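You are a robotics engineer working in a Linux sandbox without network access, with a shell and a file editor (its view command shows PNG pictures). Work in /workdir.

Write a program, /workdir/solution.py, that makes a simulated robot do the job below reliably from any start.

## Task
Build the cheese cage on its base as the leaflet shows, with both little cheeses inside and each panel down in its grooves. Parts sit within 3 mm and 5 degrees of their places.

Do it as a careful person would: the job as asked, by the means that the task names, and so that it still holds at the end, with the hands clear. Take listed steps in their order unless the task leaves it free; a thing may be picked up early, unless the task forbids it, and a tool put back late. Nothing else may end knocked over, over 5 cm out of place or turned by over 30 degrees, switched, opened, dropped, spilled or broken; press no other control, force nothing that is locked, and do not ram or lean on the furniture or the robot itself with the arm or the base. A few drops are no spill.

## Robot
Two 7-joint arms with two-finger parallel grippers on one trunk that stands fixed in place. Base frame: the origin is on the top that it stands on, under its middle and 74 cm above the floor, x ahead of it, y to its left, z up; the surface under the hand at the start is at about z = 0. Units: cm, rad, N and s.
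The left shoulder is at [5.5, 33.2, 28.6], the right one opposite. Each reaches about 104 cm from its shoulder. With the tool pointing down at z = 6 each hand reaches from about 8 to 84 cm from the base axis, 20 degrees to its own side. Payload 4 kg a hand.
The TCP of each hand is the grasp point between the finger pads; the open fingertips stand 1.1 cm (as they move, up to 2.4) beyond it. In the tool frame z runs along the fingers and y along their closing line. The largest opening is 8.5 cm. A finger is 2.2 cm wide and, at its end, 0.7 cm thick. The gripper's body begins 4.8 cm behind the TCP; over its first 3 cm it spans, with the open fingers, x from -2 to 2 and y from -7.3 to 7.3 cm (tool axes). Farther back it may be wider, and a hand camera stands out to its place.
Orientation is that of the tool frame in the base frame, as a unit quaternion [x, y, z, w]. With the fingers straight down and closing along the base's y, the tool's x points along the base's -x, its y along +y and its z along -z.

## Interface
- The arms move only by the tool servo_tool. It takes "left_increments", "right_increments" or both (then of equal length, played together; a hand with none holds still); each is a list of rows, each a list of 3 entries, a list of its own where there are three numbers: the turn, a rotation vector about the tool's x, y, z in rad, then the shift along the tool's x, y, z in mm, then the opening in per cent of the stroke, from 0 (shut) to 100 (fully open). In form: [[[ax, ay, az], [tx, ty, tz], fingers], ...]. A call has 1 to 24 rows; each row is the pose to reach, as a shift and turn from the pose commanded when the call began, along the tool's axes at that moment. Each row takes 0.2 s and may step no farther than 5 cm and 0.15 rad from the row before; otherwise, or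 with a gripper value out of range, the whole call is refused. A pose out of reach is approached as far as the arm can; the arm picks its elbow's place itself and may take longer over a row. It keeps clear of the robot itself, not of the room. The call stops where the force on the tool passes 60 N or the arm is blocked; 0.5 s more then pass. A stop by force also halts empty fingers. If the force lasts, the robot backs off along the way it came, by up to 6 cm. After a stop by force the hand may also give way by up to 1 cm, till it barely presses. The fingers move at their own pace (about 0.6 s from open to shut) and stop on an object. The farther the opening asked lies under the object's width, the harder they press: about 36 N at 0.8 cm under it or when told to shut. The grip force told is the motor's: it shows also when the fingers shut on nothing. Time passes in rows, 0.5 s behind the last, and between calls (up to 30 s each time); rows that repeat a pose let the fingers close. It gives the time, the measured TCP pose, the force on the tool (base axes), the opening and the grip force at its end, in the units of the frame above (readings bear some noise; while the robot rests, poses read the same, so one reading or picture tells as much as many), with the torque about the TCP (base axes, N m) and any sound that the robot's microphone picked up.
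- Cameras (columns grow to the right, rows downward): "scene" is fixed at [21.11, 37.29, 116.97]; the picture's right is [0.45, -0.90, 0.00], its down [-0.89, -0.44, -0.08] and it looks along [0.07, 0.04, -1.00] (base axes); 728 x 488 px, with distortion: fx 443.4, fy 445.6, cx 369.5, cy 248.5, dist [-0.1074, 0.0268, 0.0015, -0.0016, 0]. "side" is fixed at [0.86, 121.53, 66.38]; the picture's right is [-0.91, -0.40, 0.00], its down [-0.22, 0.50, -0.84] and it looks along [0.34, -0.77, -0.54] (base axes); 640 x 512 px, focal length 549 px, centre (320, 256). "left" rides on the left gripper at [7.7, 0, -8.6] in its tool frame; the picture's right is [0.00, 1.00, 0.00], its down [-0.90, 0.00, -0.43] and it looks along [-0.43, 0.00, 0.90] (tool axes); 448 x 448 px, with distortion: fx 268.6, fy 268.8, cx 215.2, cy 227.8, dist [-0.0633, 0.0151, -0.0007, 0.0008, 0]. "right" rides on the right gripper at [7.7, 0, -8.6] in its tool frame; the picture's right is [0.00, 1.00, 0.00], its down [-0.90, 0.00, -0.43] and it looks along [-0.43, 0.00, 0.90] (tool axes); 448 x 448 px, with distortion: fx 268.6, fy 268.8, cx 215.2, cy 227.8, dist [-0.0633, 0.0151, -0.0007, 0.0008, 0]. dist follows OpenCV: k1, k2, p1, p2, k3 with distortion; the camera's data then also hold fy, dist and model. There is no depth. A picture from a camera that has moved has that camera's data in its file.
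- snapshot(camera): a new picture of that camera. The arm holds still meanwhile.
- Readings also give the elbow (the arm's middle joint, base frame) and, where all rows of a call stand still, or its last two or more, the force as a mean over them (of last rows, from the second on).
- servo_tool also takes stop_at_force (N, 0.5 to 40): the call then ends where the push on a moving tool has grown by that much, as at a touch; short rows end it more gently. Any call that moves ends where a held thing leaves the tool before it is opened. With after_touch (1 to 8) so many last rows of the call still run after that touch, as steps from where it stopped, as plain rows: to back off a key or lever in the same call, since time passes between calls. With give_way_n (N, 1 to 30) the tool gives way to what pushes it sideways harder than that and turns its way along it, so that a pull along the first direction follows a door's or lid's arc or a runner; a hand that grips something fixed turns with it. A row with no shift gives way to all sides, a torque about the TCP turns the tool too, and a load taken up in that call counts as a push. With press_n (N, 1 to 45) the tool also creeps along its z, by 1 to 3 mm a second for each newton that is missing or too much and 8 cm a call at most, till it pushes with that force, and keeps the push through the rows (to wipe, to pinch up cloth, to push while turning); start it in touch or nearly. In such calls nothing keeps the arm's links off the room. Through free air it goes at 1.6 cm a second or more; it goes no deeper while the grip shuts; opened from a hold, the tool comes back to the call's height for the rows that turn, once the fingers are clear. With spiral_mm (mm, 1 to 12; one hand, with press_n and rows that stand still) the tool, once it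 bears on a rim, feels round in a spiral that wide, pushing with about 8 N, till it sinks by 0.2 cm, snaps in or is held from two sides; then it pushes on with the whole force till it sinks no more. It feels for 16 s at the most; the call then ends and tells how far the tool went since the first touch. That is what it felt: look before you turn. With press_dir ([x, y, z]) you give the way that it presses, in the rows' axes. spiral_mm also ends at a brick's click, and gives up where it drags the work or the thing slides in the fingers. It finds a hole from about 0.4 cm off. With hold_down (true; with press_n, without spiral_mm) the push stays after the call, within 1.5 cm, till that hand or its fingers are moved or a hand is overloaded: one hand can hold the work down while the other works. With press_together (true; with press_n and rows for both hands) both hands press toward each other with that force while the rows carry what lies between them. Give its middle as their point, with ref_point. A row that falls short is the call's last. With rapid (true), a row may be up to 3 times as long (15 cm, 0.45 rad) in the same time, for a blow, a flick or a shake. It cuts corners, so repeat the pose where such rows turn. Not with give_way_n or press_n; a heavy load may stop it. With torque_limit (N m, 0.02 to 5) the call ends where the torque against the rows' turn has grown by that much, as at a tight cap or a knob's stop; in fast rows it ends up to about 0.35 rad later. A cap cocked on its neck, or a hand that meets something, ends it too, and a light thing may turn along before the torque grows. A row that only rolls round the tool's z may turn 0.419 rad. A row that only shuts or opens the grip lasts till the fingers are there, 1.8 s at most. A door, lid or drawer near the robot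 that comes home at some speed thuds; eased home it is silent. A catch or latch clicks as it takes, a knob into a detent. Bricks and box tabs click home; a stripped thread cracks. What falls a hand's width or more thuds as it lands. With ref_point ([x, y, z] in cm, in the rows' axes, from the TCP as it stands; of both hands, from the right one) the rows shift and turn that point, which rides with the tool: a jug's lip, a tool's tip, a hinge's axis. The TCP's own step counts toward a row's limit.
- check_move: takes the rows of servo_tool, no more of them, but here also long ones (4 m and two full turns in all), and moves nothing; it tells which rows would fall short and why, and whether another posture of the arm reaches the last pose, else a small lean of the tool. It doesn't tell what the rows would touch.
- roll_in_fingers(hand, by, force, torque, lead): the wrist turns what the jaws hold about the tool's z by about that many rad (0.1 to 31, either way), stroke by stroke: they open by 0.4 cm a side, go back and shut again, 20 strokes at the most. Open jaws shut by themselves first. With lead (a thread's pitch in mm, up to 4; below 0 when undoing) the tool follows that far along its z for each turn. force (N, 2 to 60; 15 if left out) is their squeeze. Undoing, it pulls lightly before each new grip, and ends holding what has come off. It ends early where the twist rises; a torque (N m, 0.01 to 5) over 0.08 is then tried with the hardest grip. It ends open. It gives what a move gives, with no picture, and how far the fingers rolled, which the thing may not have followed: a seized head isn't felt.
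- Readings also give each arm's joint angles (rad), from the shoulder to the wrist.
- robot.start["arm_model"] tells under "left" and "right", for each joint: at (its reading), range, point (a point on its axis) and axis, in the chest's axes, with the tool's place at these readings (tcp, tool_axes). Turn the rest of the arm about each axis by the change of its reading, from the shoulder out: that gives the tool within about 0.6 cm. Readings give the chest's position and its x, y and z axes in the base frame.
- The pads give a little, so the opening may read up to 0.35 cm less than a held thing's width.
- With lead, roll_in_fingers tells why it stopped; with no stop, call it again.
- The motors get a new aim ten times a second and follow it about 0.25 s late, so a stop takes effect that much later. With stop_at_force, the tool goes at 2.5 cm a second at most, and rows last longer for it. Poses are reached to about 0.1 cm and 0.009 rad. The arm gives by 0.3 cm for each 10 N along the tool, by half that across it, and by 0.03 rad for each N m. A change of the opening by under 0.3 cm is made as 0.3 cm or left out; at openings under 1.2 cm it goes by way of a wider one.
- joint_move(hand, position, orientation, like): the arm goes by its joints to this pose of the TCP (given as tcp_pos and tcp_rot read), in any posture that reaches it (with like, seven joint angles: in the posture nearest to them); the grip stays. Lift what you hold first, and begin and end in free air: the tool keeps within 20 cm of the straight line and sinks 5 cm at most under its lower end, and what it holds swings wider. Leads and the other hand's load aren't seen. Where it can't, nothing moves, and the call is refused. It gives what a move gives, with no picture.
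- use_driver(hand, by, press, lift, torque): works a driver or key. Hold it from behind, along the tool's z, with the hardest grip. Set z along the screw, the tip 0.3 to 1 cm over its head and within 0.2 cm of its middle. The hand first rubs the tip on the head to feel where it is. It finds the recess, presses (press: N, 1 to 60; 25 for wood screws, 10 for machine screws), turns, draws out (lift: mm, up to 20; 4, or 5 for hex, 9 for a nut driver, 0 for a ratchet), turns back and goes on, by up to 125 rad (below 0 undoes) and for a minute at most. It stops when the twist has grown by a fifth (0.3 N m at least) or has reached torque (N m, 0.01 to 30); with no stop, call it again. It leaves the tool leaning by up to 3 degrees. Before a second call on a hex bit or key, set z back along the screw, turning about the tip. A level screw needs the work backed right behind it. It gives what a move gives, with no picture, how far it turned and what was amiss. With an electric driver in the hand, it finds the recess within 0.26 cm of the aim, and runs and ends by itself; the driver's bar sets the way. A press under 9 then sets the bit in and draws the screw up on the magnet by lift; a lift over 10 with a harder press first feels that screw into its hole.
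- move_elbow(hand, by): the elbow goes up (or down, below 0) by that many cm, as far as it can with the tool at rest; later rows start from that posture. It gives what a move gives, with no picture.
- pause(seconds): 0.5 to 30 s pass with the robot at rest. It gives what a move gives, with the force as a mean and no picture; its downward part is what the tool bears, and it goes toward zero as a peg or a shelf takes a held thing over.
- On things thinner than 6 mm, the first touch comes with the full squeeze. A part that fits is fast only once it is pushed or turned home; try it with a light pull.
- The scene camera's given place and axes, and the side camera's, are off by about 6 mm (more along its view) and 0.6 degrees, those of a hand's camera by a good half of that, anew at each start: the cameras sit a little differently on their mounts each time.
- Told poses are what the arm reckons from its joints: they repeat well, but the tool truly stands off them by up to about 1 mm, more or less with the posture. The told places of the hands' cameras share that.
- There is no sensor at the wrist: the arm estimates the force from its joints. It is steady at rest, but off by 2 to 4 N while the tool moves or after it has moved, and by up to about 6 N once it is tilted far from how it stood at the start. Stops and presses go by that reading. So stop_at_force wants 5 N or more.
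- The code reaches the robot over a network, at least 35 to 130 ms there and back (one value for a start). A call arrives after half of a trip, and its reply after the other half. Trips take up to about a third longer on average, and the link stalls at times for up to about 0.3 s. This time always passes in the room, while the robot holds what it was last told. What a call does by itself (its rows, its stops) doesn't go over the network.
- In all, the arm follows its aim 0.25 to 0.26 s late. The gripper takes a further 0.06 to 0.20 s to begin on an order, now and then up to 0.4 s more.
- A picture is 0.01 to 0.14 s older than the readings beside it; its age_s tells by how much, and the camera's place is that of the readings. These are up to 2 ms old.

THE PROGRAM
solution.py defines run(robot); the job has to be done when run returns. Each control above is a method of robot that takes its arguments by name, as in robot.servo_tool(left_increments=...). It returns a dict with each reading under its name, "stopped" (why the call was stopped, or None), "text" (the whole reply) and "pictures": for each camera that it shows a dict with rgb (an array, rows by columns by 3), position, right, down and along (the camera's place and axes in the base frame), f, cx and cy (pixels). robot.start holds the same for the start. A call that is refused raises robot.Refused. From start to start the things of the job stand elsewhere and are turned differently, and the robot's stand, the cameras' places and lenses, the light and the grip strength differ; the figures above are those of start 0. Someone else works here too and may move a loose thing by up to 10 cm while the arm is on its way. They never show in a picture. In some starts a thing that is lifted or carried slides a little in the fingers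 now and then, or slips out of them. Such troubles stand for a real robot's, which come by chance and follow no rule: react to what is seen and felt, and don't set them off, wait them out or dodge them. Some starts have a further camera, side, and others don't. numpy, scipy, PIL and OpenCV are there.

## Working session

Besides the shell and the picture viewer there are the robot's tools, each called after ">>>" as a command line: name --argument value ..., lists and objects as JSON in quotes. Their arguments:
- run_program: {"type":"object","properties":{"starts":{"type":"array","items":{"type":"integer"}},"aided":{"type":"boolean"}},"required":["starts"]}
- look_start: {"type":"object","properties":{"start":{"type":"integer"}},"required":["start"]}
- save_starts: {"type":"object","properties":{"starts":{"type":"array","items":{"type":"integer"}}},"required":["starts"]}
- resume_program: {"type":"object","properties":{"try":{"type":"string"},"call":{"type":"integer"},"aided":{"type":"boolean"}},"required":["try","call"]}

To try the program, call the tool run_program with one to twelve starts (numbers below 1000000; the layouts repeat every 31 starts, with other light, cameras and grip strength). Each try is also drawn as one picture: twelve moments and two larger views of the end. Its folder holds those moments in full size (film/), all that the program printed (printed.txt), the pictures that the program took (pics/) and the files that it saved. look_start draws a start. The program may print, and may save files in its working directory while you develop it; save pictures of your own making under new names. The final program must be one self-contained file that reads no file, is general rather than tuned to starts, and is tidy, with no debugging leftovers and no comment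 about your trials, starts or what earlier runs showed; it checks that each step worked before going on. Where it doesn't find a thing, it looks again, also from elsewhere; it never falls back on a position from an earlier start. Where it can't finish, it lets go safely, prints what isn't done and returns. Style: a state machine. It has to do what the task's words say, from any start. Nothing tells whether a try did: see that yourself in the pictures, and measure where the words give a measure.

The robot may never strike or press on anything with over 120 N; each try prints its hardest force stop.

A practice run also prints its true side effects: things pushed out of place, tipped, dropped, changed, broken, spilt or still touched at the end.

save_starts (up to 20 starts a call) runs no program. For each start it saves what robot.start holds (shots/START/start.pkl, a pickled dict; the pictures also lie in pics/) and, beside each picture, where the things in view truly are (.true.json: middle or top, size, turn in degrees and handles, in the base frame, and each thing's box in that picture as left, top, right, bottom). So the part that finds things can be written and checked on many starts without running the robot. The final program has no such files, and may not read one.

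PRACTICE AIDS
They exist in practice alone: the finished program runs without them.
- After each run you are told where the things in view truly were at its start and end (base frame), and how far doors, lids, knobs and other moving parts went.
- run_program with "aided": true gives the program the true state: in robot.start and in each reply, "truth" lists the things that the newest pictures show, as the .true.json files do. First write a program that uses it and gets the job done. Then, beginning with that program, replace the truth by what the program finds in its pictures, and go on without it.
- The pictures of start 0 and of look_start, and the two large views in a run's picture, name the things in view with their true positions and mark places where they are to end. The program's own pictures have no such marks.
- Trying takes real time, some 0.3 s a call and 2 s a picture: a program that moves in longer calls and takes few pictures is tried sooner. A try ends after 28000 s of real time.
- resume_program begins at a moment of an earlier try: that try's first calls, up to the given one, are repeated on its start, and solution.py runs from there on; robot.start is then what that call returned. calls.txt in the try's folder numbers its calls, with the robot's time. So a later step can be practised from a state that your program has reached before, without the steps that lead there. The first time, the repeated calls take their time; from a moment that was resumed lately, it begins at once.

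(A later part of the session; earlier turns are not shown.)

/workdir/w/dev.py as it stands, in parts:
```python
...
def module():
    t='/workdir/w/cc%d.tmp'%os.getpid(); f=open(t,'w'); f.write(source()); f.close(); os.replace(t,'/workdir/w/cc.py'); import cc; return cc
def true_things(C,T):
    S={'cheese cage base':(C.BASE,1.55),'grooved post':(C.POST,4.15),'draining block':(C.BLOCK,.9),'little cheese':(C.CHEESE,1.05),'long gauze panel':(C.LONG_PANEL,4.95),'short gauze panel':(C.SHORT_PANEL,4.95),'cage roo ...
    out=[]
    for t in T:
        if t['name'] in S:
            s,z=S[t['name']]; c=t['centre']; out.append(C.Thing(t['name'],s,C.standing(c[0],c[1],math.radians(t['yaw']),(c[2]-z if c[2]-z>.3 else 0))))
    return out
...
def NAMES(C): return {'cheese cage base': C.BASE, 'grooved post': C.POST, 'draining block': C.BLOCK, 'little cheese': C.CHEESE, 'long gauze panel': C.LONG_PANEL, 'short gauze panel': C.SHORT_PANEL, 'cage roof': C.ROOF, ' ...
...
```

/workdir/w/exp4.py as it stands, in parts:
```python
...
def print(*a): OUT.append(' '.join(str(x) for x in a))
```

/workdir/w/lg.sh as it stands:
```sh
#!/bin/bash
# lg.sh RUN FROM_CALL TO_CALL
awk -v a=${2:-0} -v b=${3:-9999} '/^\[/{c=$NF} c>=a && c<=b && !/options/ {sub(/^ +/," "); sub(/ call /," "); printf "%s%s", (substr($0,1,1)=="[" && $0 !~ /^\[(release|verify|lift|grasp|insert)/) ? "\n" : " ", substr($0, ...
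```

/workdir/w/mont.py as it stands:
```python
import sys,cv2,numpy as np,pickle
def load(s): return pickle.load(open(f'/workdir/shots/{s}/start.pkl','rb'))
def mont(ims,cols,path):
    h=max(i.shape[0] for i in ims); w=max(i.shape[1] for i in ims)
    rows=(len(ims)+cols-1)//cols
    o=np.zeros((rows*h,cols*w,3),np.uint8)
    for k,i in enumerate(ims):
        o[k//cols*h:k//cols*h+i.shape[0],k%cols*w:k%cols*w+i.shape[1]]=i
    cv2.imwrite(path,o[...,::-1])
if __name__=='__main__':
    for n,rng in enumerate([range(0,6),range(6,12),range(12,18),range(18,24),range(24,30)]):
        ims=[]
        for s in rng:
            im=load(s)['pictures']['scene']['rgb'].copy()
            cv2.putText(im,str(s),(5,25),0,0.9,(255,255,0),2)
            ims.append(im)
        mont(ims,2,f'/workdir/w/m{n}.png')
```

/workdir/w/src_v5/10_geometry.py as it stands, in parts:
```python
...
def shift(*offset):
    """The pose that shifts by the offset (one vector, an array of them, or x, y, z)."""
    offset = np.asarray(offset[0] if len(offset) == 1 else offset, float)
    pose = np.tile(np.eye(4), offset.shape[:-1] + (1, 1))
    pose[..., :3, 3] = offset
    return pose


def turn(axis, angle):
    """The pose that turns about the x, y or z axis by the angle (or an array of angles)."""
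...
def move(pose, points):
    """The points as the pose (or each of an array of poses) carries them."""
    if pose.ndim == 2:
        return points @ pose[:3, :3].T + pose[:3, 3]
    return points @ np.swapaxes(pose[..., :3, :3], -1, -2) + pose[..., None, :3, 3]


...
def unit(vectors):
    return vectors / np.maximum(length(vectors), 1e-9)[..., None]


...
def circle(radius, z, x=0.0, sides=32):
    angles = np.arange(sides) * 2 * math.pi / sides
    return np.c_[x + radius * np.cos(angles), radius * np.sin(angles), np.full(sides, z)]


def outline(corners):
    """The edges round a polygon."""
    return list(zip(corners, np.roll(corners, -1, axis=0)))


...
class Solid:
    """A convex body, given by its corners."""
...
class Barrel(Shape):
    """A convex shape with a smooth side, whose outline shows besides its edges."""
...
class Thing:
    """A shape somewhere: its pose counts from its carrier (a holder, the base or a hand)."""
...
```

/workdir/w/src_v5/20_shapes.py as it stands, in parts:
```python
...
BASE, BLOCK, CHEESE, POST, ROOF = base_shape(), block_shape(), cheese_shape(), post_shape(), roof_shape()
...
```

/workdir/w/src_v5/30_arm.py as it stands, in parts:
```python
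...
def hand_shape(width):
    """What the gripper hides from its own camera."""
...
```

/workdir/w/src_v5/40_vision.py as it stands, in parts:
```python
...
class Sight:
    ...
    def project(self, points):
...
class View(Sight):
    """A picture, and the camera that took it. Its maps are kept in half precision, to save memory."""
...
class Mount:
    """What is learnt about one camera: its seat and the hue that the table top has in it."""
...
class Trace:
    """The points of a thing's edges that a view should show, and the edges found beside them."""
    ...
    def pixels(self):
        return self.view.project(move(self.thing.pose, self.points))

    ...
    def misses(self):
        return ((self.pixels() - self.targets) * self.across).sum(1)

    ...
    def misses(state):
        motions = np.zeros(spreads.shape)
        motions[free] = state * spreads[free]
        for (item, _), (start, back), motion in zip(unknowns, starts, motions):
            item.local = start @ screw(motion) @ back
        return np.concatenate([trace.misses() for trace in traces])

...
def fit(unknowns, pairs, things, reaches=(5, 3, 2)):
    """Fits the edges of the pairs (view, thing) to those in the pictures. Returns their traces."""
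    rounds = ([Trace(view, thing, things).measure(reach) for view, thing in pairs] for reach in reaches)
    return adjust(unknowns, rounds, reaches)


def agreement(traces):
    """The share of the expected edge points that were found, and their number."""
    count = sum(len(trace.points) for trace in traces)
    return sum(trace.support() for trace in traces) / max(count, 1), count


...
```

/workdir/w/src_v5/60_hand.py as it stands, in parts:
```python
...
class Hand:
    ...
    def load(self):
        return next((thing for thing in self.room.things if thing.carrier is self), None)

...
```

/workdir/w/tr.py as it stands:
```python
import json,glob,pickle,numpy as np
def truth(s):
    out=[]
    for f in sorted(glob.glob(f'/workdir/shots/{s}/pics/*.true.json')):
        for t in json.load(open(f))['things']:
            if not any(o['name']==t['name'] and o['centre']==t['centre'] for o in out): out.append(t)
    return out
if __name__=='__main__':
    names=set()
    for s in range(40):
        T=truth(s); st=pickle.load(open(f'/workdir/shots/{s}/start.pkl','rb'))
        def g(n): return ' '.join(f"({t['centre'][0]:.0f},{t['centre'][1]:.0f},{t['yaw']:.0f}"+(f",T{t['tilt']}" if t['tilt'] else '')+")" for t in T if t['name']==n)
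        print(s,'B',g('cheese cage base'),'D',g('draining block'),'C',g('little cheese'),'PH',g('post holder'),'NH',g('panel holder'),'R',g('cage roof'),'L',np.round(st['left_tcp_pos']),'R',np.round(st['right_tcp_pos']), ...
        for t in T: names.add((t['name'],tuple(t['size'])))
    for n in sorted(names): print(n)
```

```bash
cd /workdir/w; cat > t51.py <<'E'
from dev import *
out={}
for r in sorted(glob.glob('/workdir/runs/02[5679]_start*/out.pkl')+glob.glob('/workdir/runs/03[045]_start*/out.pkl')):
    d=pickle.load(open(r,'rb')); name=r.split('/')[-2]
    if not any(s['truth'] for s in d['shots']): continue
    keep=[]
    for i,s in enumerate(d['shots']):
        if s['cam']=='scene' or 'mounts' not in s: continue
        T=s['things']; base=[t for t in T if t[1]=='cheese cage base']
        if not base: continue
        b=base[0][2][:3,3]
        held=any(t[1] in('little cheese','draining block') and t[3] for t in T)
        on=sum(t[1]in('little cheese','draining block') and not t[3] and np.linalg.norm(t[2][:2,3]-b[:2])<4 for t in T)
        posts=sum(t[1]=='grooved post' and np.linalg.norm(t[2][:2,3]-b[:2])<10 and not t[3] for t in T)
        if held or (s['state']=='gauge' and on and posts<3): keep.append(s)
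    out[name]=keep; print(name,len(keep),end='; ')
pickle.dump(out,open('cheese.pkl','wb'))
E
python3 t51.py; ls -la cheese.pkl
cat > t52.py <<'E'
from dev import *
C=module(); D=pickle.load(open('cheese.pkl','rb'))
def tr(s,name,near): 
    c=[t for t in s['truth'] or [] if t['name']==name]
    c=min(c,key=lambda t:np.linalg.norm(np.subtract(t['centre'],near))) if c else None
    return c if c and np.linalg.norm(np.subtract(c['centre'],near))<2 else None
rows=[]
for name,S in D.items():
    for i,s in enumerate(S[:-1]):
        g=S[i+1]
        h=[t for t in s['things'] if t[3] and t[1]=='little cheese']
        if s['state']=='align' and h and g['state']=='gauge' and not any(t[3] for t in g['things']):
            k=s['cam']=='right'; tool=s['poses'][k]; lean=math.asin(tool[2,0])
            fx=np.r_[tool[:2,0],0]; fx/=np.linalg.norm(fx); fy=np.cross([0,0,1],fx)
            base=[t for t in g['things'] if t[1]=='cheese cage base'][0][2]
            me=min([t for t in g['things'] if t[1]=='little cheese'],key=lambda t:np.linalg.norm(t[2][:2,3]-h[0][2][:2,3]))[2]
            tb=tr(g,'cheese cage base',base[:3,3]+(0,0,1.5)); tc=tr(g,'little cheese',me[:3,3]+(0,0,1)); th=tr(s,'little cheese',C.move(h[0][2],C.CHEESE.middle))
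            if not(tb and tc): continue
            y=math.radians(tb['yaw']); u=np.array([math.cos(y),math.sin(y),0]); rel=np.subtract(tc['centre'],tb['centre']); e=rel-u*2.85*np.sign(rel@u)
            eh=np.subtract(th['centre'],C.move(h[0][2],C.CHEESE.middle)) if th else np.full(3,np.nan)
            eb=np.subtract(tb['centre'],base[:3,3])
            rows.append((lean,name,s['n'],e@fx,e@fy,tc['centre'][2],eh@fx,eh@fy,eh[2],eb@fx,eb@fy,th and th['tilt'] or 0,s['width'][k]))
for r in sorted(rows): print('%5.2f %s %3d  end %5.2f %5.2f z%.1f | held %5.2f %5.2f %5.2f | base %5.2f %5.2f | tilt %3d w%.2f'%r)
E
python3 t52.py
```

```text
025_start133 6; 025_start135 8; 025_start137 7; 025_start141 9; 025_start142 7; 025_start143 6; 025_start145 6; 025_start146 7; 025_start148 6; 025_start149 6; 026_start151 8; 026_start152 6; 026_start153 6; 026_start154 7; 026_start155 6; 026_start156 6; 026_start157 8; 026_start158 3; 027_start151 17; 027_start152 13; 027_start153 12; 027_start154 12; 027_start155 11; 027_start157 13; 027_start159 11; 027_start160 14; 029_start201 13; 029_start202 12; 030_start203 16; 030_start204 1; 030_start205 16; 030_start206 17; 030_start207 14; 030_start208 15; 030_start209 9; 030_start210 11; 034_start211 13; 034_start212 13; 034_start213 17; 034_start214 14; 034_start215 15; 034_start216 15; 034_start217 15; 034_start218 14; 035_start219 13; 035_start220 11; 035_start221 14; 035_start222 14; 035_start223 11; 035_start224 14; 035_start225 11; 035_start226 11; 035_start227 11; 035_start228 12; -rw-r--r-- 1 agent agent 354219135 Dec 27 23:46 cheese.pkl
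-0.62 029_start202 169  end -0.04  0.00 z4.9 | held -0.10  0.02 -0.05 | base  0.02  0.03 | tilt   1 w4.55
-0.59 030_start206 121  end  0.45  0.00 z5.2 | held  0.55 -0.04  0.14 | base  0.04  0.03 | tilt   1 w4.47
-0.59 035_start220 119  end  0.17 -0.09 z4.9 | held  0.04  0.01  0.07 | base -0.06  0.07 | tilt   0 w4.56
-0.58 025_start137 126  end  0.33  0.01 z4.9 | held  0.50  0.02  0.13 | base  0.05  0.12 | tilt   1 w4.52
-0.46 034_start214 168  end -0.06 -0.06 z4.9 | held -0.05  0.02  0.04 | base  0.06  0.03 | tilt   1 w4.52
-0.46 034_start217 247  end  0.26 -0.05 z4.9 | held  0.23 -0.00  0.21 | base  0.03  0.05 | tilt   1 w4.49
-0.46 027_start152  89  end  0.16 -0.00 z4.9 | held -0.10 -0.00  0.02 | base  0.05  0.06 | tilt   1 w4.52
-0.45 029_start202 138  end  0.21  0.14 z4.9 | held  0.25 -0.07  0.18 | base  0.01 -0.05 | tilt   1 w4.55
-0.44 030_start205 170  end  0.09  0.04 z4.9 | held  0.00  0.04  0.03 | base -0.01  0.03 | tilt 180 w4.48
-0.41 026_start157  87  end -0.09 -0.01 z4.9 | held  0.04 -0.03 -0.07 | base -0.06  0.05 | tilt   1 w4.51
-0.40 026_start151  84  end -0.02  0.02 z4.9 | held -0.05 -0.06 -0.01 | base  0.04 -0.14 | tilt   1 w4.53
-0.32 034_start217 157  end -0.04 -0.02 z4.9 | held -0.00  0.03  0.04 | base -0.01  0.01 | tilt   1 w4.49
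-0.32 029_start201  90  end -0.00 -0.01 z4.9 | held -0.02  0.01  0.02 | base -0.00 -0.02 | tilt   1 w4.40
-0.31 030_start205 210  end -0.10  0.05 z4.9 | held -0.04  0.06 -0.03 | base  0.05  0.02 | tilt   1 w4.48
-0.31 034_start212 173  end  0.01  0.05 z4.9 | held -0.10 -0.03 -0.03 | base -0.08 -0.02 | tilt   1 w4.51
-0.31 029_start201 186  end -0.10  0.05 z4.9 | held  0.12 -0.10 -0.02 | base  0.09 -0.04 | tilt   1 w4.44
-0.31 027_start151  80  end -0.00  0.03 z4.9 | held  0.03 -0.10  0.07 | base  0.00 -0.10 | tilt   1 w4.53
-0.31 030_start207 149  end  0.01 -0.05 z4.9 | held  0.00  0.06  0.03 | base -0.03 -0.02 | tilt   1 w4.45
-0.31 035_start219  92  end -0.01 -0.01 z4.9 | held  0.07 -0.00  0.04 | base -0.03 -0.01 | tilt   1 w4.48
-0.31 035_start226  87  end  0.01 -0.07 z4.9 | held -0.00 -0.05  0.02 | base  0.01  0.08 | tilt   1 w4.48
-0.30 035_start220  88  end -0.01 -0.06 z4.9 | held  0.02 -0.02  0.02 | base -0.03  0.04 | tilt   1 w4.56
-0.30 035_start228  93  end -0.04 -0.00 z4.9 | held  0.00  0.08  0.04 | base -0.01  0.05 | tilt   1 w4.46
-0.30 027_start153 131  end  0.10  0.12 z4.9 | held -0.05 -0.04 -0.00 | base -0.12 -0.12 | tilt   1 w4.44
-0.30 035_start227  82  end -0.06 -0.05 z4.9 | held -0.01 -0.05  0.05 | base  0.04 -0.06 | tilt   1 w4.48
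-0.30 027_start157  93  end  0.00  0.01 z4.9 | held  0.11  0.02  0.14 | base  0.02  0.00 | tilt   1 w4.51
-0.30 035_start226 121  end -0.02 -0.06 z4.9 | held  0.07  0.04  0.07 | base  0.03  0.06 | tilt   1 w4.52
-0.30 027_start155  90  end  0.03 -0.05 z4.9 | held  0.03  0.02  0.02 | base  0.04 -0.01 | tilt   1 w4.56
-0.30 035_start224  92  end  0.20  0.00 z4.9 | held  0.23 -0.04  0.28 | base  0.02 -0.03 | tilt   0 w4.45
-0.30 030_start210 155  end  0.01  0.05 z4.9 | held  0.08 -0.06  0.06 | base  0.11 -0.07 | tilt   1 w4.52
-0.29 030_start206 151  end  0.02  0.07 z4.9 | held  0.16 -0.02  0.15 | base  0.05 -0.01 | tilt   0 w4.47
-0.17 027_start151 119  end -0.20  0.03 z4.9 | held -0.02  0.06  0.04 | base  0.09  0.09 | tilt   1 w4.47
-0.17 035_start225  83  end -0.15  0.03 z4.9 | held -0.06  0.05  0.00 | base  0.01 -0.01 | tilt   2 w4.48
-0.16 034_start215  91  end  0.07  0.03 z4.9 | held -0.05 -0.02  0.03 | base -0.05 -0.09 | tilt   1 w4.52
-0.16 030_start207 183  end  0.04 -0.04 z4.9 | held  0.04 -0.04  0.12 | base -0.02  0.00 | tilt   1 w4.48
-0.16 034_start213 210  end -0.06  0.04 z4.9 | held  0.03 -0.01 -0.08 | base  0.15 -0.07 | tilt   1 w4.48
 0.13 030_start210 184  end  0.04 -0.09 z4.9 | held -0.07  0.10  0.00 | base -0.10  0.09 | tilt   1 w4.47
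 0.13 030_start209 160  end  0.02 -0.10 z4.9 | held -0.01 -0.08 -0.01 | base  0.01 -0.02 | tilt   1 w4.52
 0.13 035_start223 127  end -0.01  0.06 z4.9 | held  0.02  0.01  0.10 | base -0.03  0.00 | tilt   2 w4.52
 0.19 026_start157 124  end  0.01 -0.01 z4.9 | held  0.03  0.04  0.06 | base  0.15 -0.10 | tilt   0 w4.51
 0.20 026_start151 130  end -0.02  0.02 z4.9 | held -0.06  0.00 -0.06 | base  0.03 -0.06 | tilt   0 w4.47
 0.20 025_start135 152  end  0.15 -0.09 z4.9 | held -0.03 -0.01  0.03 | base  0.04 -0.00 | tilt   1 w4.52
 0.28 034_start212 207  end -0.09  0.02 z4.9 | held  0.03 -0.07  0.03 | base  0.05 -0.06 | tilt   2 w4.48
 0.28 035_start219 128  end -0.01  0.01 z4.9 | held -0.09 -0.02 -0.11 | base -0.08 -0.03 | tilt   1 w4.48
 0.29 034_start211  90  end -0.07  0.08 z4.9 | held  0.03 -0.02  0.03 | base  0.02 -0.05 | tilt   1 w4.45
 0.29 035_start222 174  end  0.04  0.03 z4.9 | held  0.05 -0.09  0.06 | base -0.05 -0.09 | tilt   2 w4.44
 0.29 034_start218 192  end -0.07  0.05 z4.9 | held  0.08  0.06 -0.05 | base  0.06 -0.01 | tilt   0 w4.44
 0.29 034_start218 156  end  0.01 -0.06 z4.9 | held -0.04 -0.04 -0.10 | base -0.00  0.02 | tilt   1 w4.48
 0.30 027_start160 150  end  0.11  0.01 z4.9 | held  0.04 -0.06 -0.00 | base  0.01 -0.03 | tilt   0 w4.44
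 0.30 030_start208 191  end -0.05 -0.01 z4.9 | held  0.00  0.04 -0.04 | base -0.03  0.01 | tilt   0 w4.48
 0.30 027_start160 252  end -0.04  0.02 z4.9 | held -0.01 -0.00 -0.03 | base  0.04  0.01 | tilt   1 w4.48
 0.30 035_start221 189  end -0.16 -0.01 z4.9 | held -0.04  0.05 -0.08 | base  0.09  0.03 | tilt   5 w4.54
 0.31 030_start206  88  end  0.05 -0.05 z4.9 | held -0.06  0.02 -0.12 | base -0.05  0.06 | tilt   2 w4.51
 0.31 035_start223  91  end  0.05  0.02 z4.9 | held -0.01  0.06 -0.07 | base -0.01  0.02 | tilt   1 w4.48
 0.31 034_start215 194  end  0.13 -0.10 z4.9 | held -0.02  0.01 -0.08 | base  0.02  0.06 | tilt   1 w4.49
 0.38 027_start155 122  end  0.25  0.02 z4.9 | held  0.04 -0.00  0.15 | base -0.06 -0.02 | tilt   4 w4.47
 0.42 027_start157 133  end  0.01 -0.00 z4.9 | held  0.08  0.03  0.05 | base  0.09 -0.03 | tilt   7 w4.58
 0.45 034_start216 207  end  0.07  0.02 z4.9 | held  0.06 -0.03  0.12 | base -0.05 -0.05 | tilt   6 w4.49
 0.45 027_start153 160  end -0.02  0.07 z4.9 | held -0.09  0.01  0.24 | base  0.07 -0.05 | tilt   1 w4.44
 0.45 035_start221 149  end  0.17  0.03 z4.9 | held  0.01 -0.06 -0.48 | base -0.08  0.02 | tilt   2 w4.43
 0.45 030_start203 184  end  0.14 -0.01 z4.9 | held  0.03 -0.05  0.21 | base -0.01 -0.15 | tilt   2 w4.47
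 0.46 027_start159 296  end  0.07  0.01 z4.9 | held -0.00  0.02  0.03 | base -0.03  0.03 | tilt   0 w4.49
 0.54 034_start213 177  end  0.02  0.02 z4.9 | held -0.05 -0.15 -0.33 | base -0.02 -0.19 | tilt 176 w4.40
 0.59 034_start214 277  end -0.01  0.14 z4.9 | held -0.14  0.03  0.29 | base -0.07 -0.08 | tilt   4 w4.48
 0.60 030_start208  89  end  0.11 -0.03 z4.9 | held  0.01 -0.05 -0.11 | base -0.03  0.03 | tilt   1 w4.40
 0.60 035_start225 119  end  0.05  0.06 z4.9 | held  0.03 -0.02  0.05 | base -0.04 -0.01 | tilt   0 w4.44
 0.60 025_start146 118  end  0.05  0.01 z4.9 | held -0.01  0.01 -0.04 | base -0.06  0.25 | tilt   1 w4.44
 0.75 027_start154 176  end  0.00 -0.07 z4.9 | held -0.05  0.04 -0.13 | base -0.01  0.04 | tilt   2 w4.51
 0.75 027_start154 141  end -0.02  0.06 z4.9 | held -0.06 -0.07  0.07 | base  0.02 -0.05 | tilt   0 w4.39
 0.75 035_start228 135  end  0.03 -0.05 z4.9 | held  0.10  0.07  0.17 | base  0.02  0.03 | tilt   0 w4.54
 0.75 034_start216 165  end  0.07  0.01 z4.9 | held  0.01  0.01  0.09 | base  0.06 -0.06 | tilt   0 w4.49
 0.80 026_start154  94  end -0.07 -0.00 z4.9 | held -0.09  0.01  0.04 | base -0.07  0.01 | tilt   0 w4.49
 0.84 030_start203 155  end -0.10 -0.03 z4.9 | held  0.03 -0.10  0.23 | base -0.02 -0.12 | tilt   4 w4.47
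 0.89 027_start152 130  end -0.16  0.00 z4.9 | held -0.10  0.04  0.16 | base  0.03  0.00 | tilt   1 w4.52
 0.93 035_start224 130  end  0.24 -0.00 z4.9 | held -0.00  0.00 -0.19 | base -0.00  0.02 | tilt  10 w4.39
 1.00 035_start222 234  end -0.04 -0.02 z4.9 | held  0.01 -0.03 -0.20 | base -0.07 -0.08 | tilt   0 w4.48
 1.05 035_start227 119  end -0.08 -0.01 z4.9 | held -0.07  0.05  0.03 | base -0.05  0.07 | tilt   0 w4.44
 1.21 034_start211 124  end -0.19  0.09 z4.9 | held -0.04  0.00  0.01 | base  0.12 -0.02 | tilt   1 w4.41
```

```bash
cd /workdir/w; cat > chz.py <<'E'
from dev import *
C=module(); D=pickle.load(open('cheese.pkl','rb'))
def tr(s,name,near): 
    c=[t for t in s['truth'] or [] if t['name']==name]
    c=min(c,key=lambda t:np.linalg.norm(np.subtract(t['centre'],near))) if c else None
    return c if c and np.linalg.norm(np.subtract(c['centre'],near))<2 else None
def vw(s):
    k=int(s['cam']=='right'); m=C.Mount(s['mounts'][k][0]); m.table_hue=s['mounts'][k][1]
    v=C.View(s['pic'],s['poses'][k],m,[C.Thing('g',C.hand_shape(round(s['width'][k],1)),s['poses'][k])]); v.tool=s['poses'][k]; v.shot=s
    T=[]
    for name,kind,pose,held in s['things']:
        t=C.Thing(name,NAMES(C)[kind],pose); t.held=held; t.kind=kind; T.append(t)
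    return v,T
def crop(v,things,T,centre,half=70,z=3,label='',cols=((255,0,0),(0,255,0),(0,0,255))):
    c=v.project(np.array([centre]))[0].round().astype(int); im=np.pad(v.lens['rgb'],((200,200),(200,200),(0,0)))[c[1]-half+200:c[1]+half+200,c[0]-half+200:c[0]+half+200]
    im=cv2.resize(im,None,fx=z,fy=z,interpolation=cv2.INTER_CUBIC)
    for t,col in zip(things,cols):
        for p in C.Trace(v,t,T,spacing=5).pixels(): cv2.circle(im,tuple(((p-c+half+.5)*z-.5).round().astype(int).tolist()),1,col,-1)
    cv2.putText(im,label,(3,16),0,.55,(255,255,0),2); return im
E
cat > t53.py <<'E'
from chz import *
ims=[]
for name,n in [('030_start206',121),('025_start137',126),('034_start217',247),('029_start202',138),('035_start224',92),('035_start220',119)]:
    S=D[name]; i=[s['n'] for s in S].index(n)
    for s in S[i-1:i+1]:
        v,T=vw(s); h=next(t for t in T if t.held); th=tr(s,'little cheese',h.middle)
        true=C.Thing('t',C.CHEESE,C.shift(np.subtract(th['centre'],h.middle))@h.pose)
        ims.append(crop(v,[h,true],[],h.middle,label=f"{name[-3:]} {s['n']} {s['state']}"))
mont(ims,4,'a.png')
E
python3 t53.py; for a in "030_start206 100 125" "025_start137 100 130" "034_start217 225 250"; do ./lg.sh $a; done
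```

```text
[choose] cheese 100  plan left cheese [86.06 -0.96  1.05] -180 t1 cost 0.78 lean 0.60 aside 0.00 
[approach] cheese 100  sight (0.74 66)  at [86.07 -0.98  1.05] -180 t1 off 0.04 [grasp] cheese 103  sight (0.70 95)  at [86.05 -0.98  1.05] -180 t1 off 0.03  shut 4.47 [ 0.3 -1.3 -1.3] None [lift] cheese 112  lifted 4.47 [ 0.  -0.6 -1.9] None  held 4.47 0.66 [ 0.05 -0.01  0.02 -0.  ] slid 0.05
[carry] cheese 115
[align] cheese 117  held 4.47 0.76 [-0.54  0.19 -0.01 -0.  ] slid 0.68  base (0.87 496) [ 0.01  0.01 -0.  ]  ?? 121 little cheese [43.6, 0.9, 8.7] 146.0 1 err [0.2  0.52 0.14] HELD  held 4.47 0.72 [-0.54  0.19 -0.01 -0.  ] slid 0.01  base (0.87 531) [0.01 0.   0.  ]
[engage] cheese 121 [insert] cheese 122  down [-0.02 -0.12  0.06] [0.  0.1 0.1] True 4.47 [release] cheese 123

[choose] cheese 101  plan right cheese [39.95  3.5   1.05] 0 t0 cost 1.21 lean 0.60
[inspect] cheese 102  cheese 0.86 [39.8   3.62  1.13] -120 t1
[choose] cheese 107  plan right cheese [39.8   3.62  1.13] -120 t1 cost 0.68 lean 0.60
[approach] cheese 108  sight (0.83 64)  at [39.82  3.61  1.13] -120 t1 off 0.02 [grasp] cheese 111  sight (0.80 93)  at [39.85  3.52  1.13] -120 t1 off 0.10  shut 4.52 [-1.8 -1.7  1.2] None [lift] cheese 117  lifted 4.52 [ 0.5 -0.8 -2.4] None  held 4.52 0.74 [-0.48  0.24 -0.02 -0.  ] slid 0.68
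[carry] cheese 120
[align] cheese 124  ?? 126 little cheese [36.6, 43.6, 8.6] -83.0 1 err [ 0.08 -0.5   0.13] HELD  held 4.52 0.75 [-0.48  0.23 -0.02 -0.  ] slid 0.01  base (0.86 592) [0.09 0.03 0.  ]
[engage] cheese 126 [insert] cheese 127  down [ 0.02  0.05 -0.15] [-1.1 -2.5  2.2] False 4.52 [release] cheese 128

[choose] cheese 230  plan left cheese [26.26 38.45  4.65] 5 t34 cost 0.44 lean 0.45  
[gauge] cheese 230  viewpoint 0.70  gauged (0.92 430)  best (0.91 169)  seated draining block (0.91 169)  best (0.63 57)  seated cheese (0.63 57)
[choose] cheese 232  plan left cheese [26.26 38.45  4.65] 5 t34 cost 0.37 lean 0.45  
[approach] cheese 232  sight (0.97 62)  at [26.3  38.5   4.67] 5 t34 off 0.07 [grasp] cheese 235  sight (0.81 90)  at [26.3  38.47  4.66] 5 t34 off 0.03  shut 4.49 [0.3 0.1 3.9] None [lift] cheese 240  lifted 4.49 [-0.1 -2.5  0. ] None  held 4.49 0.84 [-0.33  0.22  0.01  0.  ] slid 0.36
[carry] cheese 243
[align] cheese 245  held 4.49 0.65 [-0.32  0.23  0.    0.  ] slid 0.03  base (0.86 585) [-0.04 -0.04 -0.  ]
[engage] cheese 247 [insert] cheese 248  down [-0.03 -0.02 -0.19] [0.  0.7 3. ] True 4.49 [release] cheese 249
```

View /workdir/w/a.png

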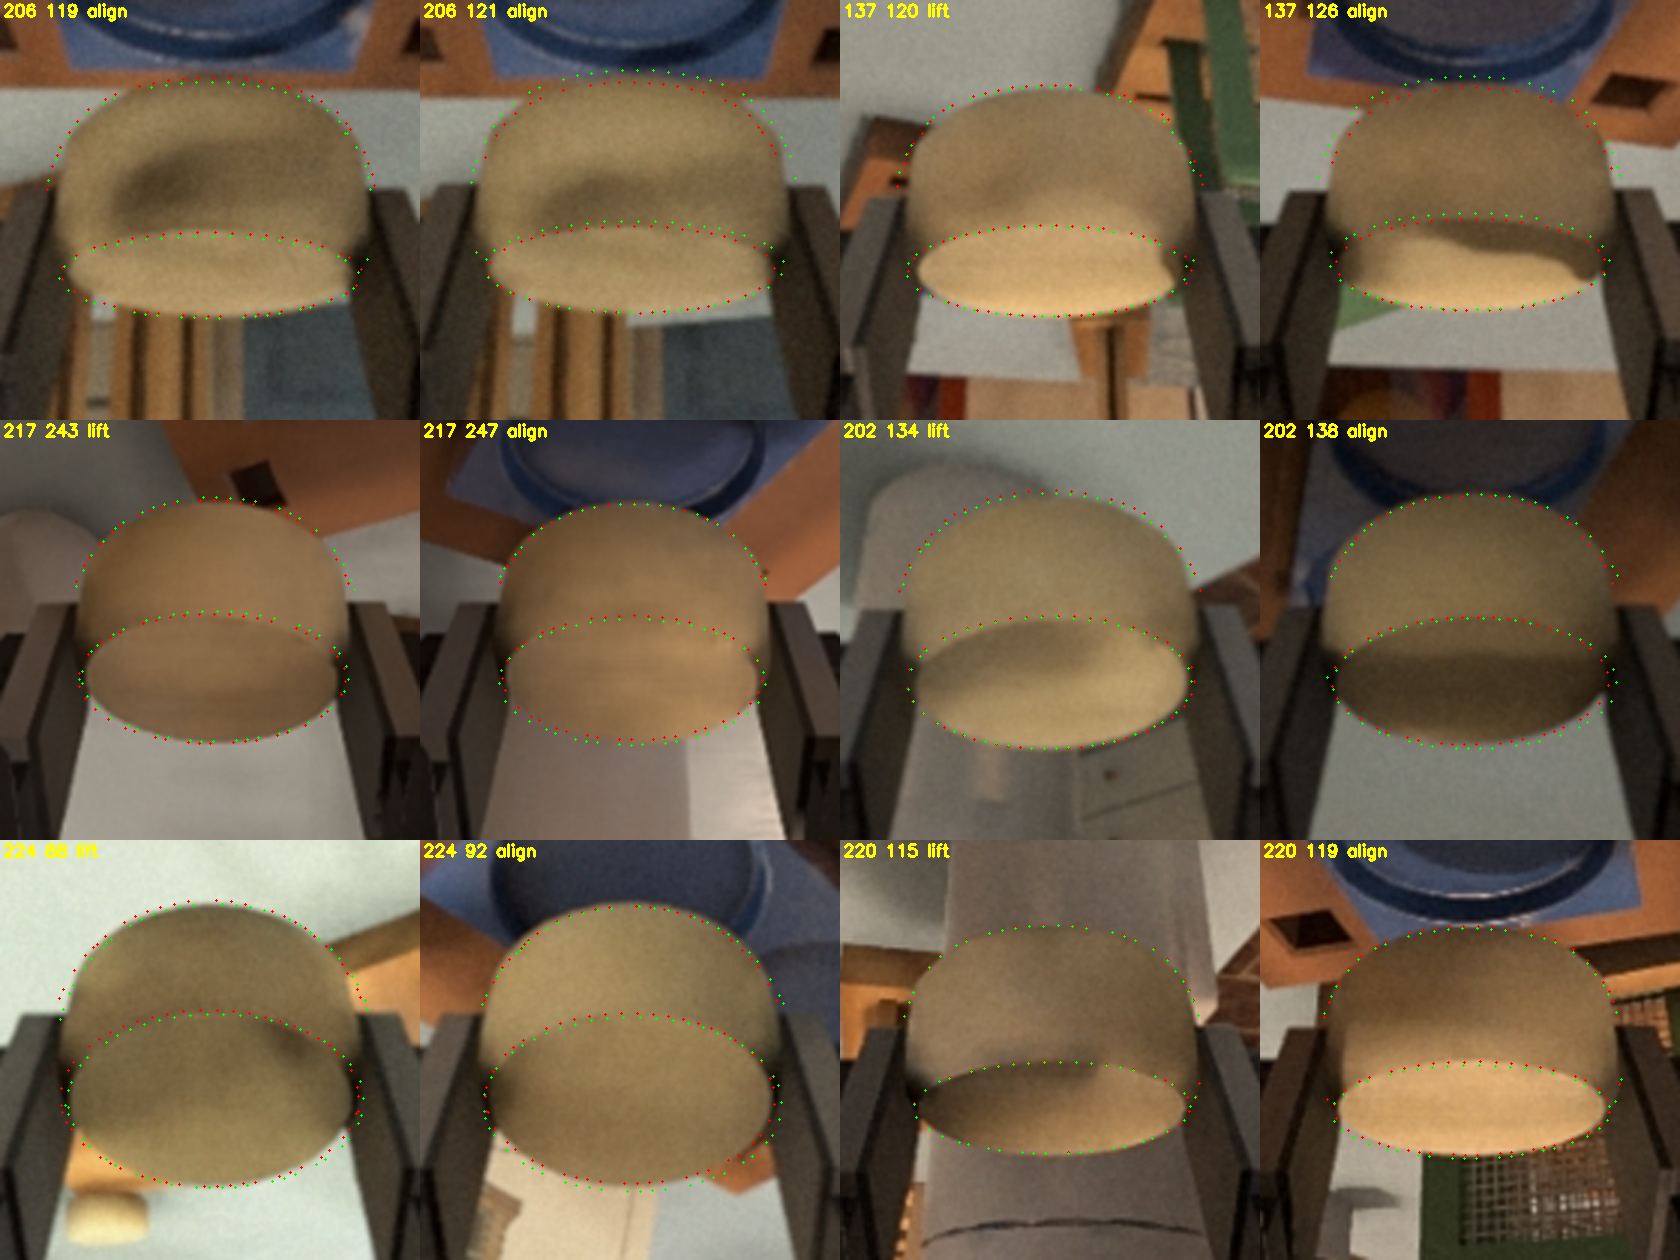

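```bash
cd /workdir/w; cat src/10_geometry.py | sed -n 95,212p; python3 -c "
from chz import *
for s in D['035_start224'][:6]: print([ (t['name'],t['size']) for t in s['truth'] if 'little' in t['name'] or 'block' in t['name']])
"
```

```text
    return np.array([[x + a * half_x, y + b * half_y, z]
                     for a, b in ((1, 1), (-1, 1), (-1, -1), (1, -1))])


def circle(radius, z, x=0.0, sides=32):
    angles = np.arange(sides) * 2 * math.pi / sides
    return np.c_[x + radius * np.cos(angles), radius * np.sin(angles), np.full(sides, z)]


def outline(corners):
    """The edges round a polygon."""
    return list(zip(corners, np.roll(corners, -1, axis=0)))


def prism_edges(lower, upper):
    return outline(lower) + outline(upper) + list(zip(lower, upper))


class Solid:
    """A convex body, given by its corners."""

    def __init__(self, *corners):
        self.corners = np.vstack(corners)
        planes = ConvexHull(self.corners).equations
        planes = planes[np.unique(planes.round(4) + 0.0, axis=0, return_index=True)[1]]
        self.normals, self.offsets = planes[:, :3], planes[:, 3]
        self.middle = (self.corners.min(0) + self.corners.max(0)) / 2
        self.half = np.ptp(self.corners, axis=0) / 2

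    def distance(self, points):
        """How far the points lie outside at least; below 0 inside."""
        beyond = length(np.maximum(np.abs(points - self.middle) - self.half, 0))
        planes = (points @ self.normals.T + self.offsets).max(-1)
        return np.where(planes > 0, np.maximum(planes, beyond), planes)

    def hit(self, eye, points, grow=0.0):
        """Where the rays from the eye (0) through the points (1) enter; inf where they miss."""
        height = self.normals @ eye + self.offsets - grow
        rate = (points - eye) @ self.normals.T
        cut = -height / np.where(np.abs(rate) < 1e-9, 1e-9, rate)
        enter = np.where(rate <= -1e-9, cut, 0).max(-1)
        leave = np.where(rate > -1e-9, cut, np.inf).min(-1)
        return np.where(enter < leave, enter, np.inf)


def along_edges(edges, step):
    """Points along the edges, about a step apart, and the edges' directions there."""
    points, tangents = [], []
    for start, end in edges:
        count = max(1, round(length(end - start) / step))
        points.append(start + np.outer((np.arange(count) + 0.5) / count, end - start))
        tangents.append(np.tile(unit(end - start), (count, 1)))
    return np.vstack(points), np.vstack(tangents)


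class Shape:
    """A part's model: its colour, its convex bodies and points along the edges that show."""

    def __init__(self, colour, solids, edges, step=0.2):
        self.colour, self.solids = colour, solids
        self.points, self.tangents = along_edges(edges, step)
        self.corners = np.vstack([solid.corners for solid in solids])
        self.middle = (self.corners.min(0) + self.corners.max(0)) / 2
        self.size, self.radius = np.ptp(self.corners, axis=0), length(self.corners - self.middle).max()

    def edges_from(self, eye):
        return self.points, self.tangents


class Barrel(Shape):
    """A convex shape with a smooth side, whose outline shows besides its edges."""

    def edges_from(self, eye):
        rays, ahead = self.corners - eye, unit(self.middle - eye)
        flat = rays @ np.linalg.svd(ahead[None])[2][1:].T / (rays @ ahead)[:, None]
        points, tangents = along_edges(outline(self.corners[ConvexHull(flat).vertices]), 0.2)
        aside = cKDTree(self.points).query(points)[0] > 0.15
        return np.vstack([self.points, points[aside]]), np.vstack([self.tangents, tangents[aside]])


def apart(shape, pose, other):
    """How far any corner of the shape lies apart in two poses."""
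    return length(move(pose, shape.corners) - move(other, shape.corners)).max()


class Thing:
    """A shape somewhere: its pose counts from its carrier (a holder, the base or a hand)."""

    def __init__(self, name, shape, local=None, carrier=None):
        self.name, self.shape, self.local, self.carrier = name, shape, local, carrier
        self.pivot = np.eye(4)

    @property
    def pose(self):
        return self.local if self.carrier is None else self.carrier.pose @ self.local

    @property
    def middle(self):
        return move(self.pose, self.shape.middle)

    def place(self, local):
        """Gives it another pose for the same lie, while its pivot stays where it is."""
        self.local, self.pivot = local, inverse(local) @ self.local @ self.pivot

    def hand_to(self, carrier):
        pose = self.pose
        self.carrier = carrier
        self.local = pose if carrier is None else inverse(carrier.pose) @ pose

    def distance(self, points):
        points = move(inverse(self.pose), points)
        return np.min([solid.distance(points) for solid in self.shape.solids], axis=0)

    def hit(self, eye, points, grow=0.0):
        back = inverse(self.pose)
        eye, points = move(back, eye), move(back, points)
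        return np.min([solid.hit(eye, points, grow) for solid in self.shape.solids], axis=0)

[('draining block', [11.8, 5.9, 1.8]), ('little cheese', [4.8, 4.8, 2.1]), ('little cheese', [4.8, 4.8, 2.1])]
[('draining block', [11.8, 5.9, 1.8]), ('little cheese', [4.8, 4.8, 2.1]), ('little cheese', [4.8, 4.8, 2.1])]
[('draining block', [11.8, 5.9, 1.8]), ('little cheese', [4.8, 4.8, 2.1]), ('little cheese', [4.8, 4.8, 2.1])]
[('draining block', [11.8, 5.9, 1.8]), ('little cheese', [4.8, 4.8, 2.1]), ('little cheese', [4.8, 4.8, 2.1])]
[('draining block', [11.8, 5.9, 1.8]), ('little cheese', [4.8, 4.8, 2.1]), ('little cheese', [4.8, 4.8, 2.1])]
[('draining block', [11.8, 5.9, 1.8]), ('little cheese', [4.8, 4.8, 2.1]), ('little cheese', [4.8, 4.8, 2.1])]
```

```bash
cd /workdir/w; cat > t54.py <<'E'
from chz import *
from scipy.optimize import least_squares
def shape(radius,bulge,top,power=2.2):
    rings=[C.circle(radius-bulge*abs(l)**power,1.05+top*l/2) for l in np.linspace(-1,1,7)]
    return C.Barrel('cream',[C.Solid(*rings)],C.outline(rings[0])+C.outline(rings[-1]))
items=[]
for name,S in D.items():
    for s in S:
        if s['state'] not in('align',): continue
        h=[t for t in s['things'] if t[3] and t[1]=='little cheese']
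        if not h: continue
        th=tr(s,'little cheese',C.move(h[0][2],C.CHEESE.middle))
        if th and min(th['tilt'],180-th['tilt'])<=2:
            v,T=vw(s); items.append((v,np.array(th['centre']),math.asin(v.tool[2,0])))
print(len(items))
def ev(p):
    sh=shape(*p); out=[]
    for v,c,lean in items:
        fx=np.r_[v.tool[:2,0],0]; pose=C.shift(c)@C.turn(C.Z,math.atan2(fx[1],fx[0]))@C.shift(0,0,-1.05)
        t=C.Thing('c',sh,pose); t.pivot=C.shift(0,0,1.05)
        share,count=C.agreement(C.fit([(t,(.5,.1,.5,.005,.02,0))],[(v,t)],[],(5,3,2,2)))
        e=t.middle-c; out.append((share,e@C.unit(c-v.eye),lean))
    o=np.array(out); neg=o[:,2]<-.2; pos=o[:,2]>.4
    print(np.round(p,2),'share %.3f depth mean %.3f sd %.3f | neg %.3f sd %.3f | pos %.3f sd %.3f'%(o[:,0].mean(),o[:,1].mean(),o[:,1].std(),o[neg,1].mean(),o[neg,1].std(),o[pos,1].mean(),o[pos,1].std()),flush=True)
for p in [(2.4,.29,2.1),(2.4,.35,2.1),(2.35,.29,2.1),(2.35,.24,2.1),(2.4,.29,2.05),(2.35,.29,2.05),(2.37,.31,2.08),(2.3,.24,2.05),(2.4,.35,2.1,2),(2.4,.35,2.1,1.7)]: ev(p)
E
time python3 t54.py
```

```text
97
[2.4  0.29 2.1 ] share 0.790 depth mean 0.108 sd 0.196 | neg 0.083 sd 0.079 | pos 0.212 sd 0.315
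[2.4  0.35 2.1 ] share 0.819 depth mean -0.078 sd 0.167 | neg -0.085 sd 0.090 | pos 0.035 sd 0.222
[2.35 0.29 2.1 ] share 0.801 depth mean -0.036 sd 0.217 | neg -0.065 sd 0.090 | pos 0.134 sd 0.312
[2.35 0.24 2.1 ] share 0.790 depth mean 0.051 sd 0.165 | neg 0.069 sd 0.076 | pos 0.073 sd 0.272
[2.4  0.29 2.05] share 0.767 depth mean 0.039 sd 0.221 | neg -0.059 sd 0.081 | pos 0.228 sd 0.313
[2.35 0.29 2.05] share 0.779 depth mean -0.117 sd 0.236 | neg -0.210 sd 0.082 | pos 0.125 sd 0.304
[2.37 0.31 2.08] share 0.793 depth mean -0.069 sd 0.218 | neg -0.125 sd 0.089 | pos 0.133 sd 0.291
[2.3  0.24 2.05] share 0.778 depth mean -0.153 sd 0.213 | neg -0.211 sd 0.081 | pos 0.032 sd 0.313
[2.4  0.35 2.1  2.  ] share 0.814 depth mean -0.090 sd 0.177 | neg -0.094 sd 0.094 | pos 0.021 sd 0.241
[2.4  0.35 2.1  1.7 ] share 0.805 depth mean -0.080 sd 0.195 | neg -0.096 sd 0.094 | pos 0.060 sd 0.260
real	0m27.486s
user	0m26.624s
sys	0m0.640s
```

```bash
cd /workdir/w; sed -i '$d' t54.py; cat >> t54.py <<'E'
for p in [(2.4,.32,2.1),(2.4,.35,2.13),(2.4,.38,2.13),(2.4,.38,2.16),(2.4,.35,2.16),(2.4,.35,2.13,2.8),(2.4,.38,2.13,2.8),(2.43,.38,2.13),(2.37,.32,2.13),(2.4,.41,2.16,2.8),(2.4,.35,2.13,3.5),(2.4,.32,2.13)]: ev(p)
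E
time python3 t54.py
```

```text
97
[2.4  0.32 2.1 ] share 0.796 depth mean 0.042 sd 0.216 | neg -0.005 sd 0.086 | pos 0.236 sd 0.293
[2.4  0.35 2.13] share 0.829 depth mean -0.035 sd 0.171 | neg 0.002 sd 0.094 | pos 0.025 sd 0.235
[2.4  0.38 2.13] share 0.828 depth mean -0.112 sd 0.137 | neg -0.090 sd 0.093 | pos -0.045 sd 0.149
[2.4  0.38 2.16] share 0.832 depth mean -0.068 sd 0.143 | neg -0.015 sd 0.097 | pos -0.032 sd 0.150
[2.4  0.35 2.16] share 0.835 depth mean 0.015 sd 0.179 | neg 0.084 sd 0.099 | pos 0.050 sd 0.229
[2.4  0.35 2.13 2.8 ] share 0.811 depth mean 0.040 sd 0.149 | neg 0.021 sd 0.086 | pos 0.105 sd 0.167
[2.4  0.38 2.13 2.8 ] share 0.824 depth mean -0.056 sd 0.112 | neg -0.053 sd 0.084 | pos -0.015 sd 0.119
[2.43 0.38 2.13] share 0.822 depth mean 0.016 sd 0.145 | neg 0.007 sd 0.093 | pos 0.124 sd 0.160
[2.37 0.32 2.13] share 0.818 depth mean -0.024 sd 0.206 | neg -0.007 sd 0.100 | pos 0.103 sd 0.284
[2.4  0.41 2.16 2.8 ] share 0.823 depth mean -0.112 sd 0.096 | neg -0.070 sd 0.085 | pos -0.135 sd 0.095
[2.4  0.35 2.13 3.5 ] share 0.828 depth mean 0.073 sd 0.113 | neg 0.055 sd 0.072 | pos 0.126 sd 0.120
[2.4  0.32 2.13] share 0.810 depth mean 0.087 sd 0.206 | neg 0.083 sd 0.092 | pos 0.233 sd 0.297
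real	0m32.685s
user	0m31.682s
sys	0m0.522s
```

```bash
cd /workdir/w; sed -i '$d' t54.py; cat >> t54.py <<'E'
for p in [(2.4,.38,2.13,3.5),(2.4,.38,2.1,3.5),(2.4,.35,2.1,3.5),(2.4,.38,2.13,4.5),(2.4,.41,2.13,3.5),(2.4,.41,2.13,4.5),(2.4,.38,2.1,4.5),(2.4,.41,2.1,6),(2.37,.35,2.13,3.5),(2.37,.35,2.1,4.5),(2.37,.35,2.13,4.5),(2.34,.32,2.13,4.5),(2.4,.38,2.16,3.5),(2.4,.44,2.13,4.5)]: ev(p)
E
time python3 t54.py
```

```text
97
[2.4  0.38 2.13 3.5 ] share 0.819 depth mean -0.011 sd 0.079 | neg -0.015 sd 0.068 | pos -0.001 sd 0.088
[2.4  0.38 2.1  3.5 ] share 0.813 depth mean -0.054 sd 0.086 | neg -0.086 sd 0.068 | pos -0.016 sd 0.090
[2.4  0.35 2.1  3.5 ] share 0.816 depth mean 0.026 sd 0.122 | neg -0.024 sd 0.066 | pos 0.110 sd 0.124
[2.4  0.38 2.13 4.5 ] share 0.811 depth mean 0.036 sd 0.062 | neg 0.030 sd 0.062 | pos 0.051 sd 0.056
[2.4  0.41 2.13 3.5 ] share 0.806 depth mean -0.110 sd 0.070 | neg -0.098 sd 0.067 | pos -0.108 sd 0.071
[2.4  0.41 2.13 4.5 ] share 0.780 depth mean -0.085 sd 0.079 | neg -0.059 sd 0.072 | pos -0.106 sd 0.082
[2.4  0.38 2.1  4.5 ] share 0.805 depth mean -0.001 sd 0.070 | neg -0.032 sd 0.066 | pos 0.039 sd 0.056
[2.4  0.41 2.1  6.  ] share 0.737 depth mean -0.105 sd 0.095 | neg -0.089 sd 0.097 | pos -0.120 sd 0.079
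[2.37 0.35 2.13 3.5 ] share 0.832 depth mean -0.058 sd 0.106 | neg -0.042 sd 0.076 | pos -0.044 sd 0.109
[2.37 0.35 2.1  4.5 ] share 0.819 depth mean -0.046 sd 0.073 | neg -0.069 sd 0.065 | pos -0.026 sd 0.064
[2.37 0.35 2.13 4.5 ] share 0.828 depth mean -0.008 sd 0.071 | neg -0.004 sd 0.065 | pos -0.017 sd 0.075
[2.34 0.32 2.13 4.5 ] share 0.840 depth mean -0.057 sd 0.100 | neg -0.036 sd 0.074 | pos -0.063 sd 0.104
[2.4  0.38 2.16 3.5 ] share 0.825 depth mean 0.030 sd 0.080 | neg 0.054 sd 0.072 | pos 0.013 sd 0.082
[2.4  0.44 2.13 4.5 ] share 0.722 depth mean -0.198 sd 0.130 | neg -0.143 sd 0.095 | pos -0.253 sd 0.130
real	0m39.333s
user	0m37.929s
sys	0m0.681s
```

```bash
cd /workdir/w; sed -i '$d' t54.py; cp t54.py t55.py; cat >> t55.py <<'E'
def shape(r0,r1,r2,h,d):
    rings=[C.circle(r,1.05+z) for r,z in ((r0,-h),(r1,d-h),(r2,0),(r1,h-d),(r0,h))]
    return C.Barrel('cream',[C.Solid(*rings)],C.outline(rings[0])+C.outline(rings[-1]))
def score(p):
    sh=shape(*p); out=[]
    for v,c,lean in items:
        fx=np.r_[v.tool[:2,0],0]; pose=C.shift(c)@C.turn(C.Z,math.atan2(fx[1],fx[0]))@C.shift(0,0,-1.05)
        t=C.Thing('c',sh,pose); t.pivot=C.shift(0,0,1.05)
        tr_=C.fit([(t,(.5,.1,.5,.005,.02,0))],[(v,t)],[],(5,3,2))
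        m=tr_[0].misses(); w=tr_[0].weights
        e=t.middle-c; out.append(((w/(1+(m/.6)**2)).sum()/len(w),e@C.unit(c-v.eye),C.agreement(tr_)[0]))
    o=np.array(out); sc=o[:,0].mean()-.6*np.sqrt((o[:,1]**2).mean())
    print(np.round(p,3),'tight %.3f share %.3f depth %.3f sd %.3f  score %.4f'%(o[:,0].mean(),o[:,2].mean(),o[:,1].mean(),o[:,1].std(),sc),flush=True); return -sc
from scipy.optimize import minimize
p0=np.array([2.02,2.31,2.37,1.065,.3])
r=minimize(score,p0,method='Nelder-Mead',options=dict(maxfev=110,initial_simplex=np.vstack([p0,p0+np.diag([.03,.04,.03,.02,.1])])))
print(r.x)
E
time python3 t55.py | tail -14
```

```text
[2.01 2.31 2.32 1.09 0.35] tight 0.628 share 0.859 depth 0.013 sd 0.085  score 0.5766
[2.01 2.31 2.32 1.09 0.35] tight 0.629 share 0.859 depth 0.014 sd 0.085  score 0.5772
[2.01 2.31 2.32 1.09 0.35] tight 0.629 share 0.858 depth 0.014 sd 0.084  score 0.5773
[2.01 2.31 2.32 1.09 0.35] tight 0.629 share 0.859 depth 0.015 sd 0.085  score 0.5771
[2.01 2.31 2.32 1.09 0.35] tight 0.629 share 0.859 depth 0.015 sd 0.085  score 0.5770
[2.01 2.31 2.32 1.09 0.35] tight 0.629 share 0.859 depth 0.014 sd 0.085  score 0.5773
[2.01 2.31 2.32 1.09 0.35] tight 0.629 share 0.859 depth 0.014 sd 0.085  score 0.5770
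[2.01 2.31 2.32 1.09 0.35] tight 0.629 share 0.859 depth 0.014 sd 0.084  score 0.5772
[2.01 2.31 2.32 1.09 0.35] tight 0.629 share 0.859 depth 0.014 sd 0.084  score 0.5775
[2.01 2.31 2.32 1.09 0.35] tight 0.629 share 0.859 depth 0.013 sd 0.085  score 0.5771
[2.01 2.31 2.32 1.09 0.35] tight 0.629 share 0.858 depth 0.014 sd 0.085  score 0.5771
[2.01 2.31 2.32 1.09 0.35] tight 0.629 share 0.859 depth 0.014 sd 0.085  score 0.5770
[2.01 2.31 2.32 1.09 0.35] tight 0.628 share 0.859 depth 0.014 sd 0.085  score 0.5768
[2.01 2.31 2.32 1.09 0.35]
real	3m22.336s
user	3m19.191s
sys	0m1.202s
```

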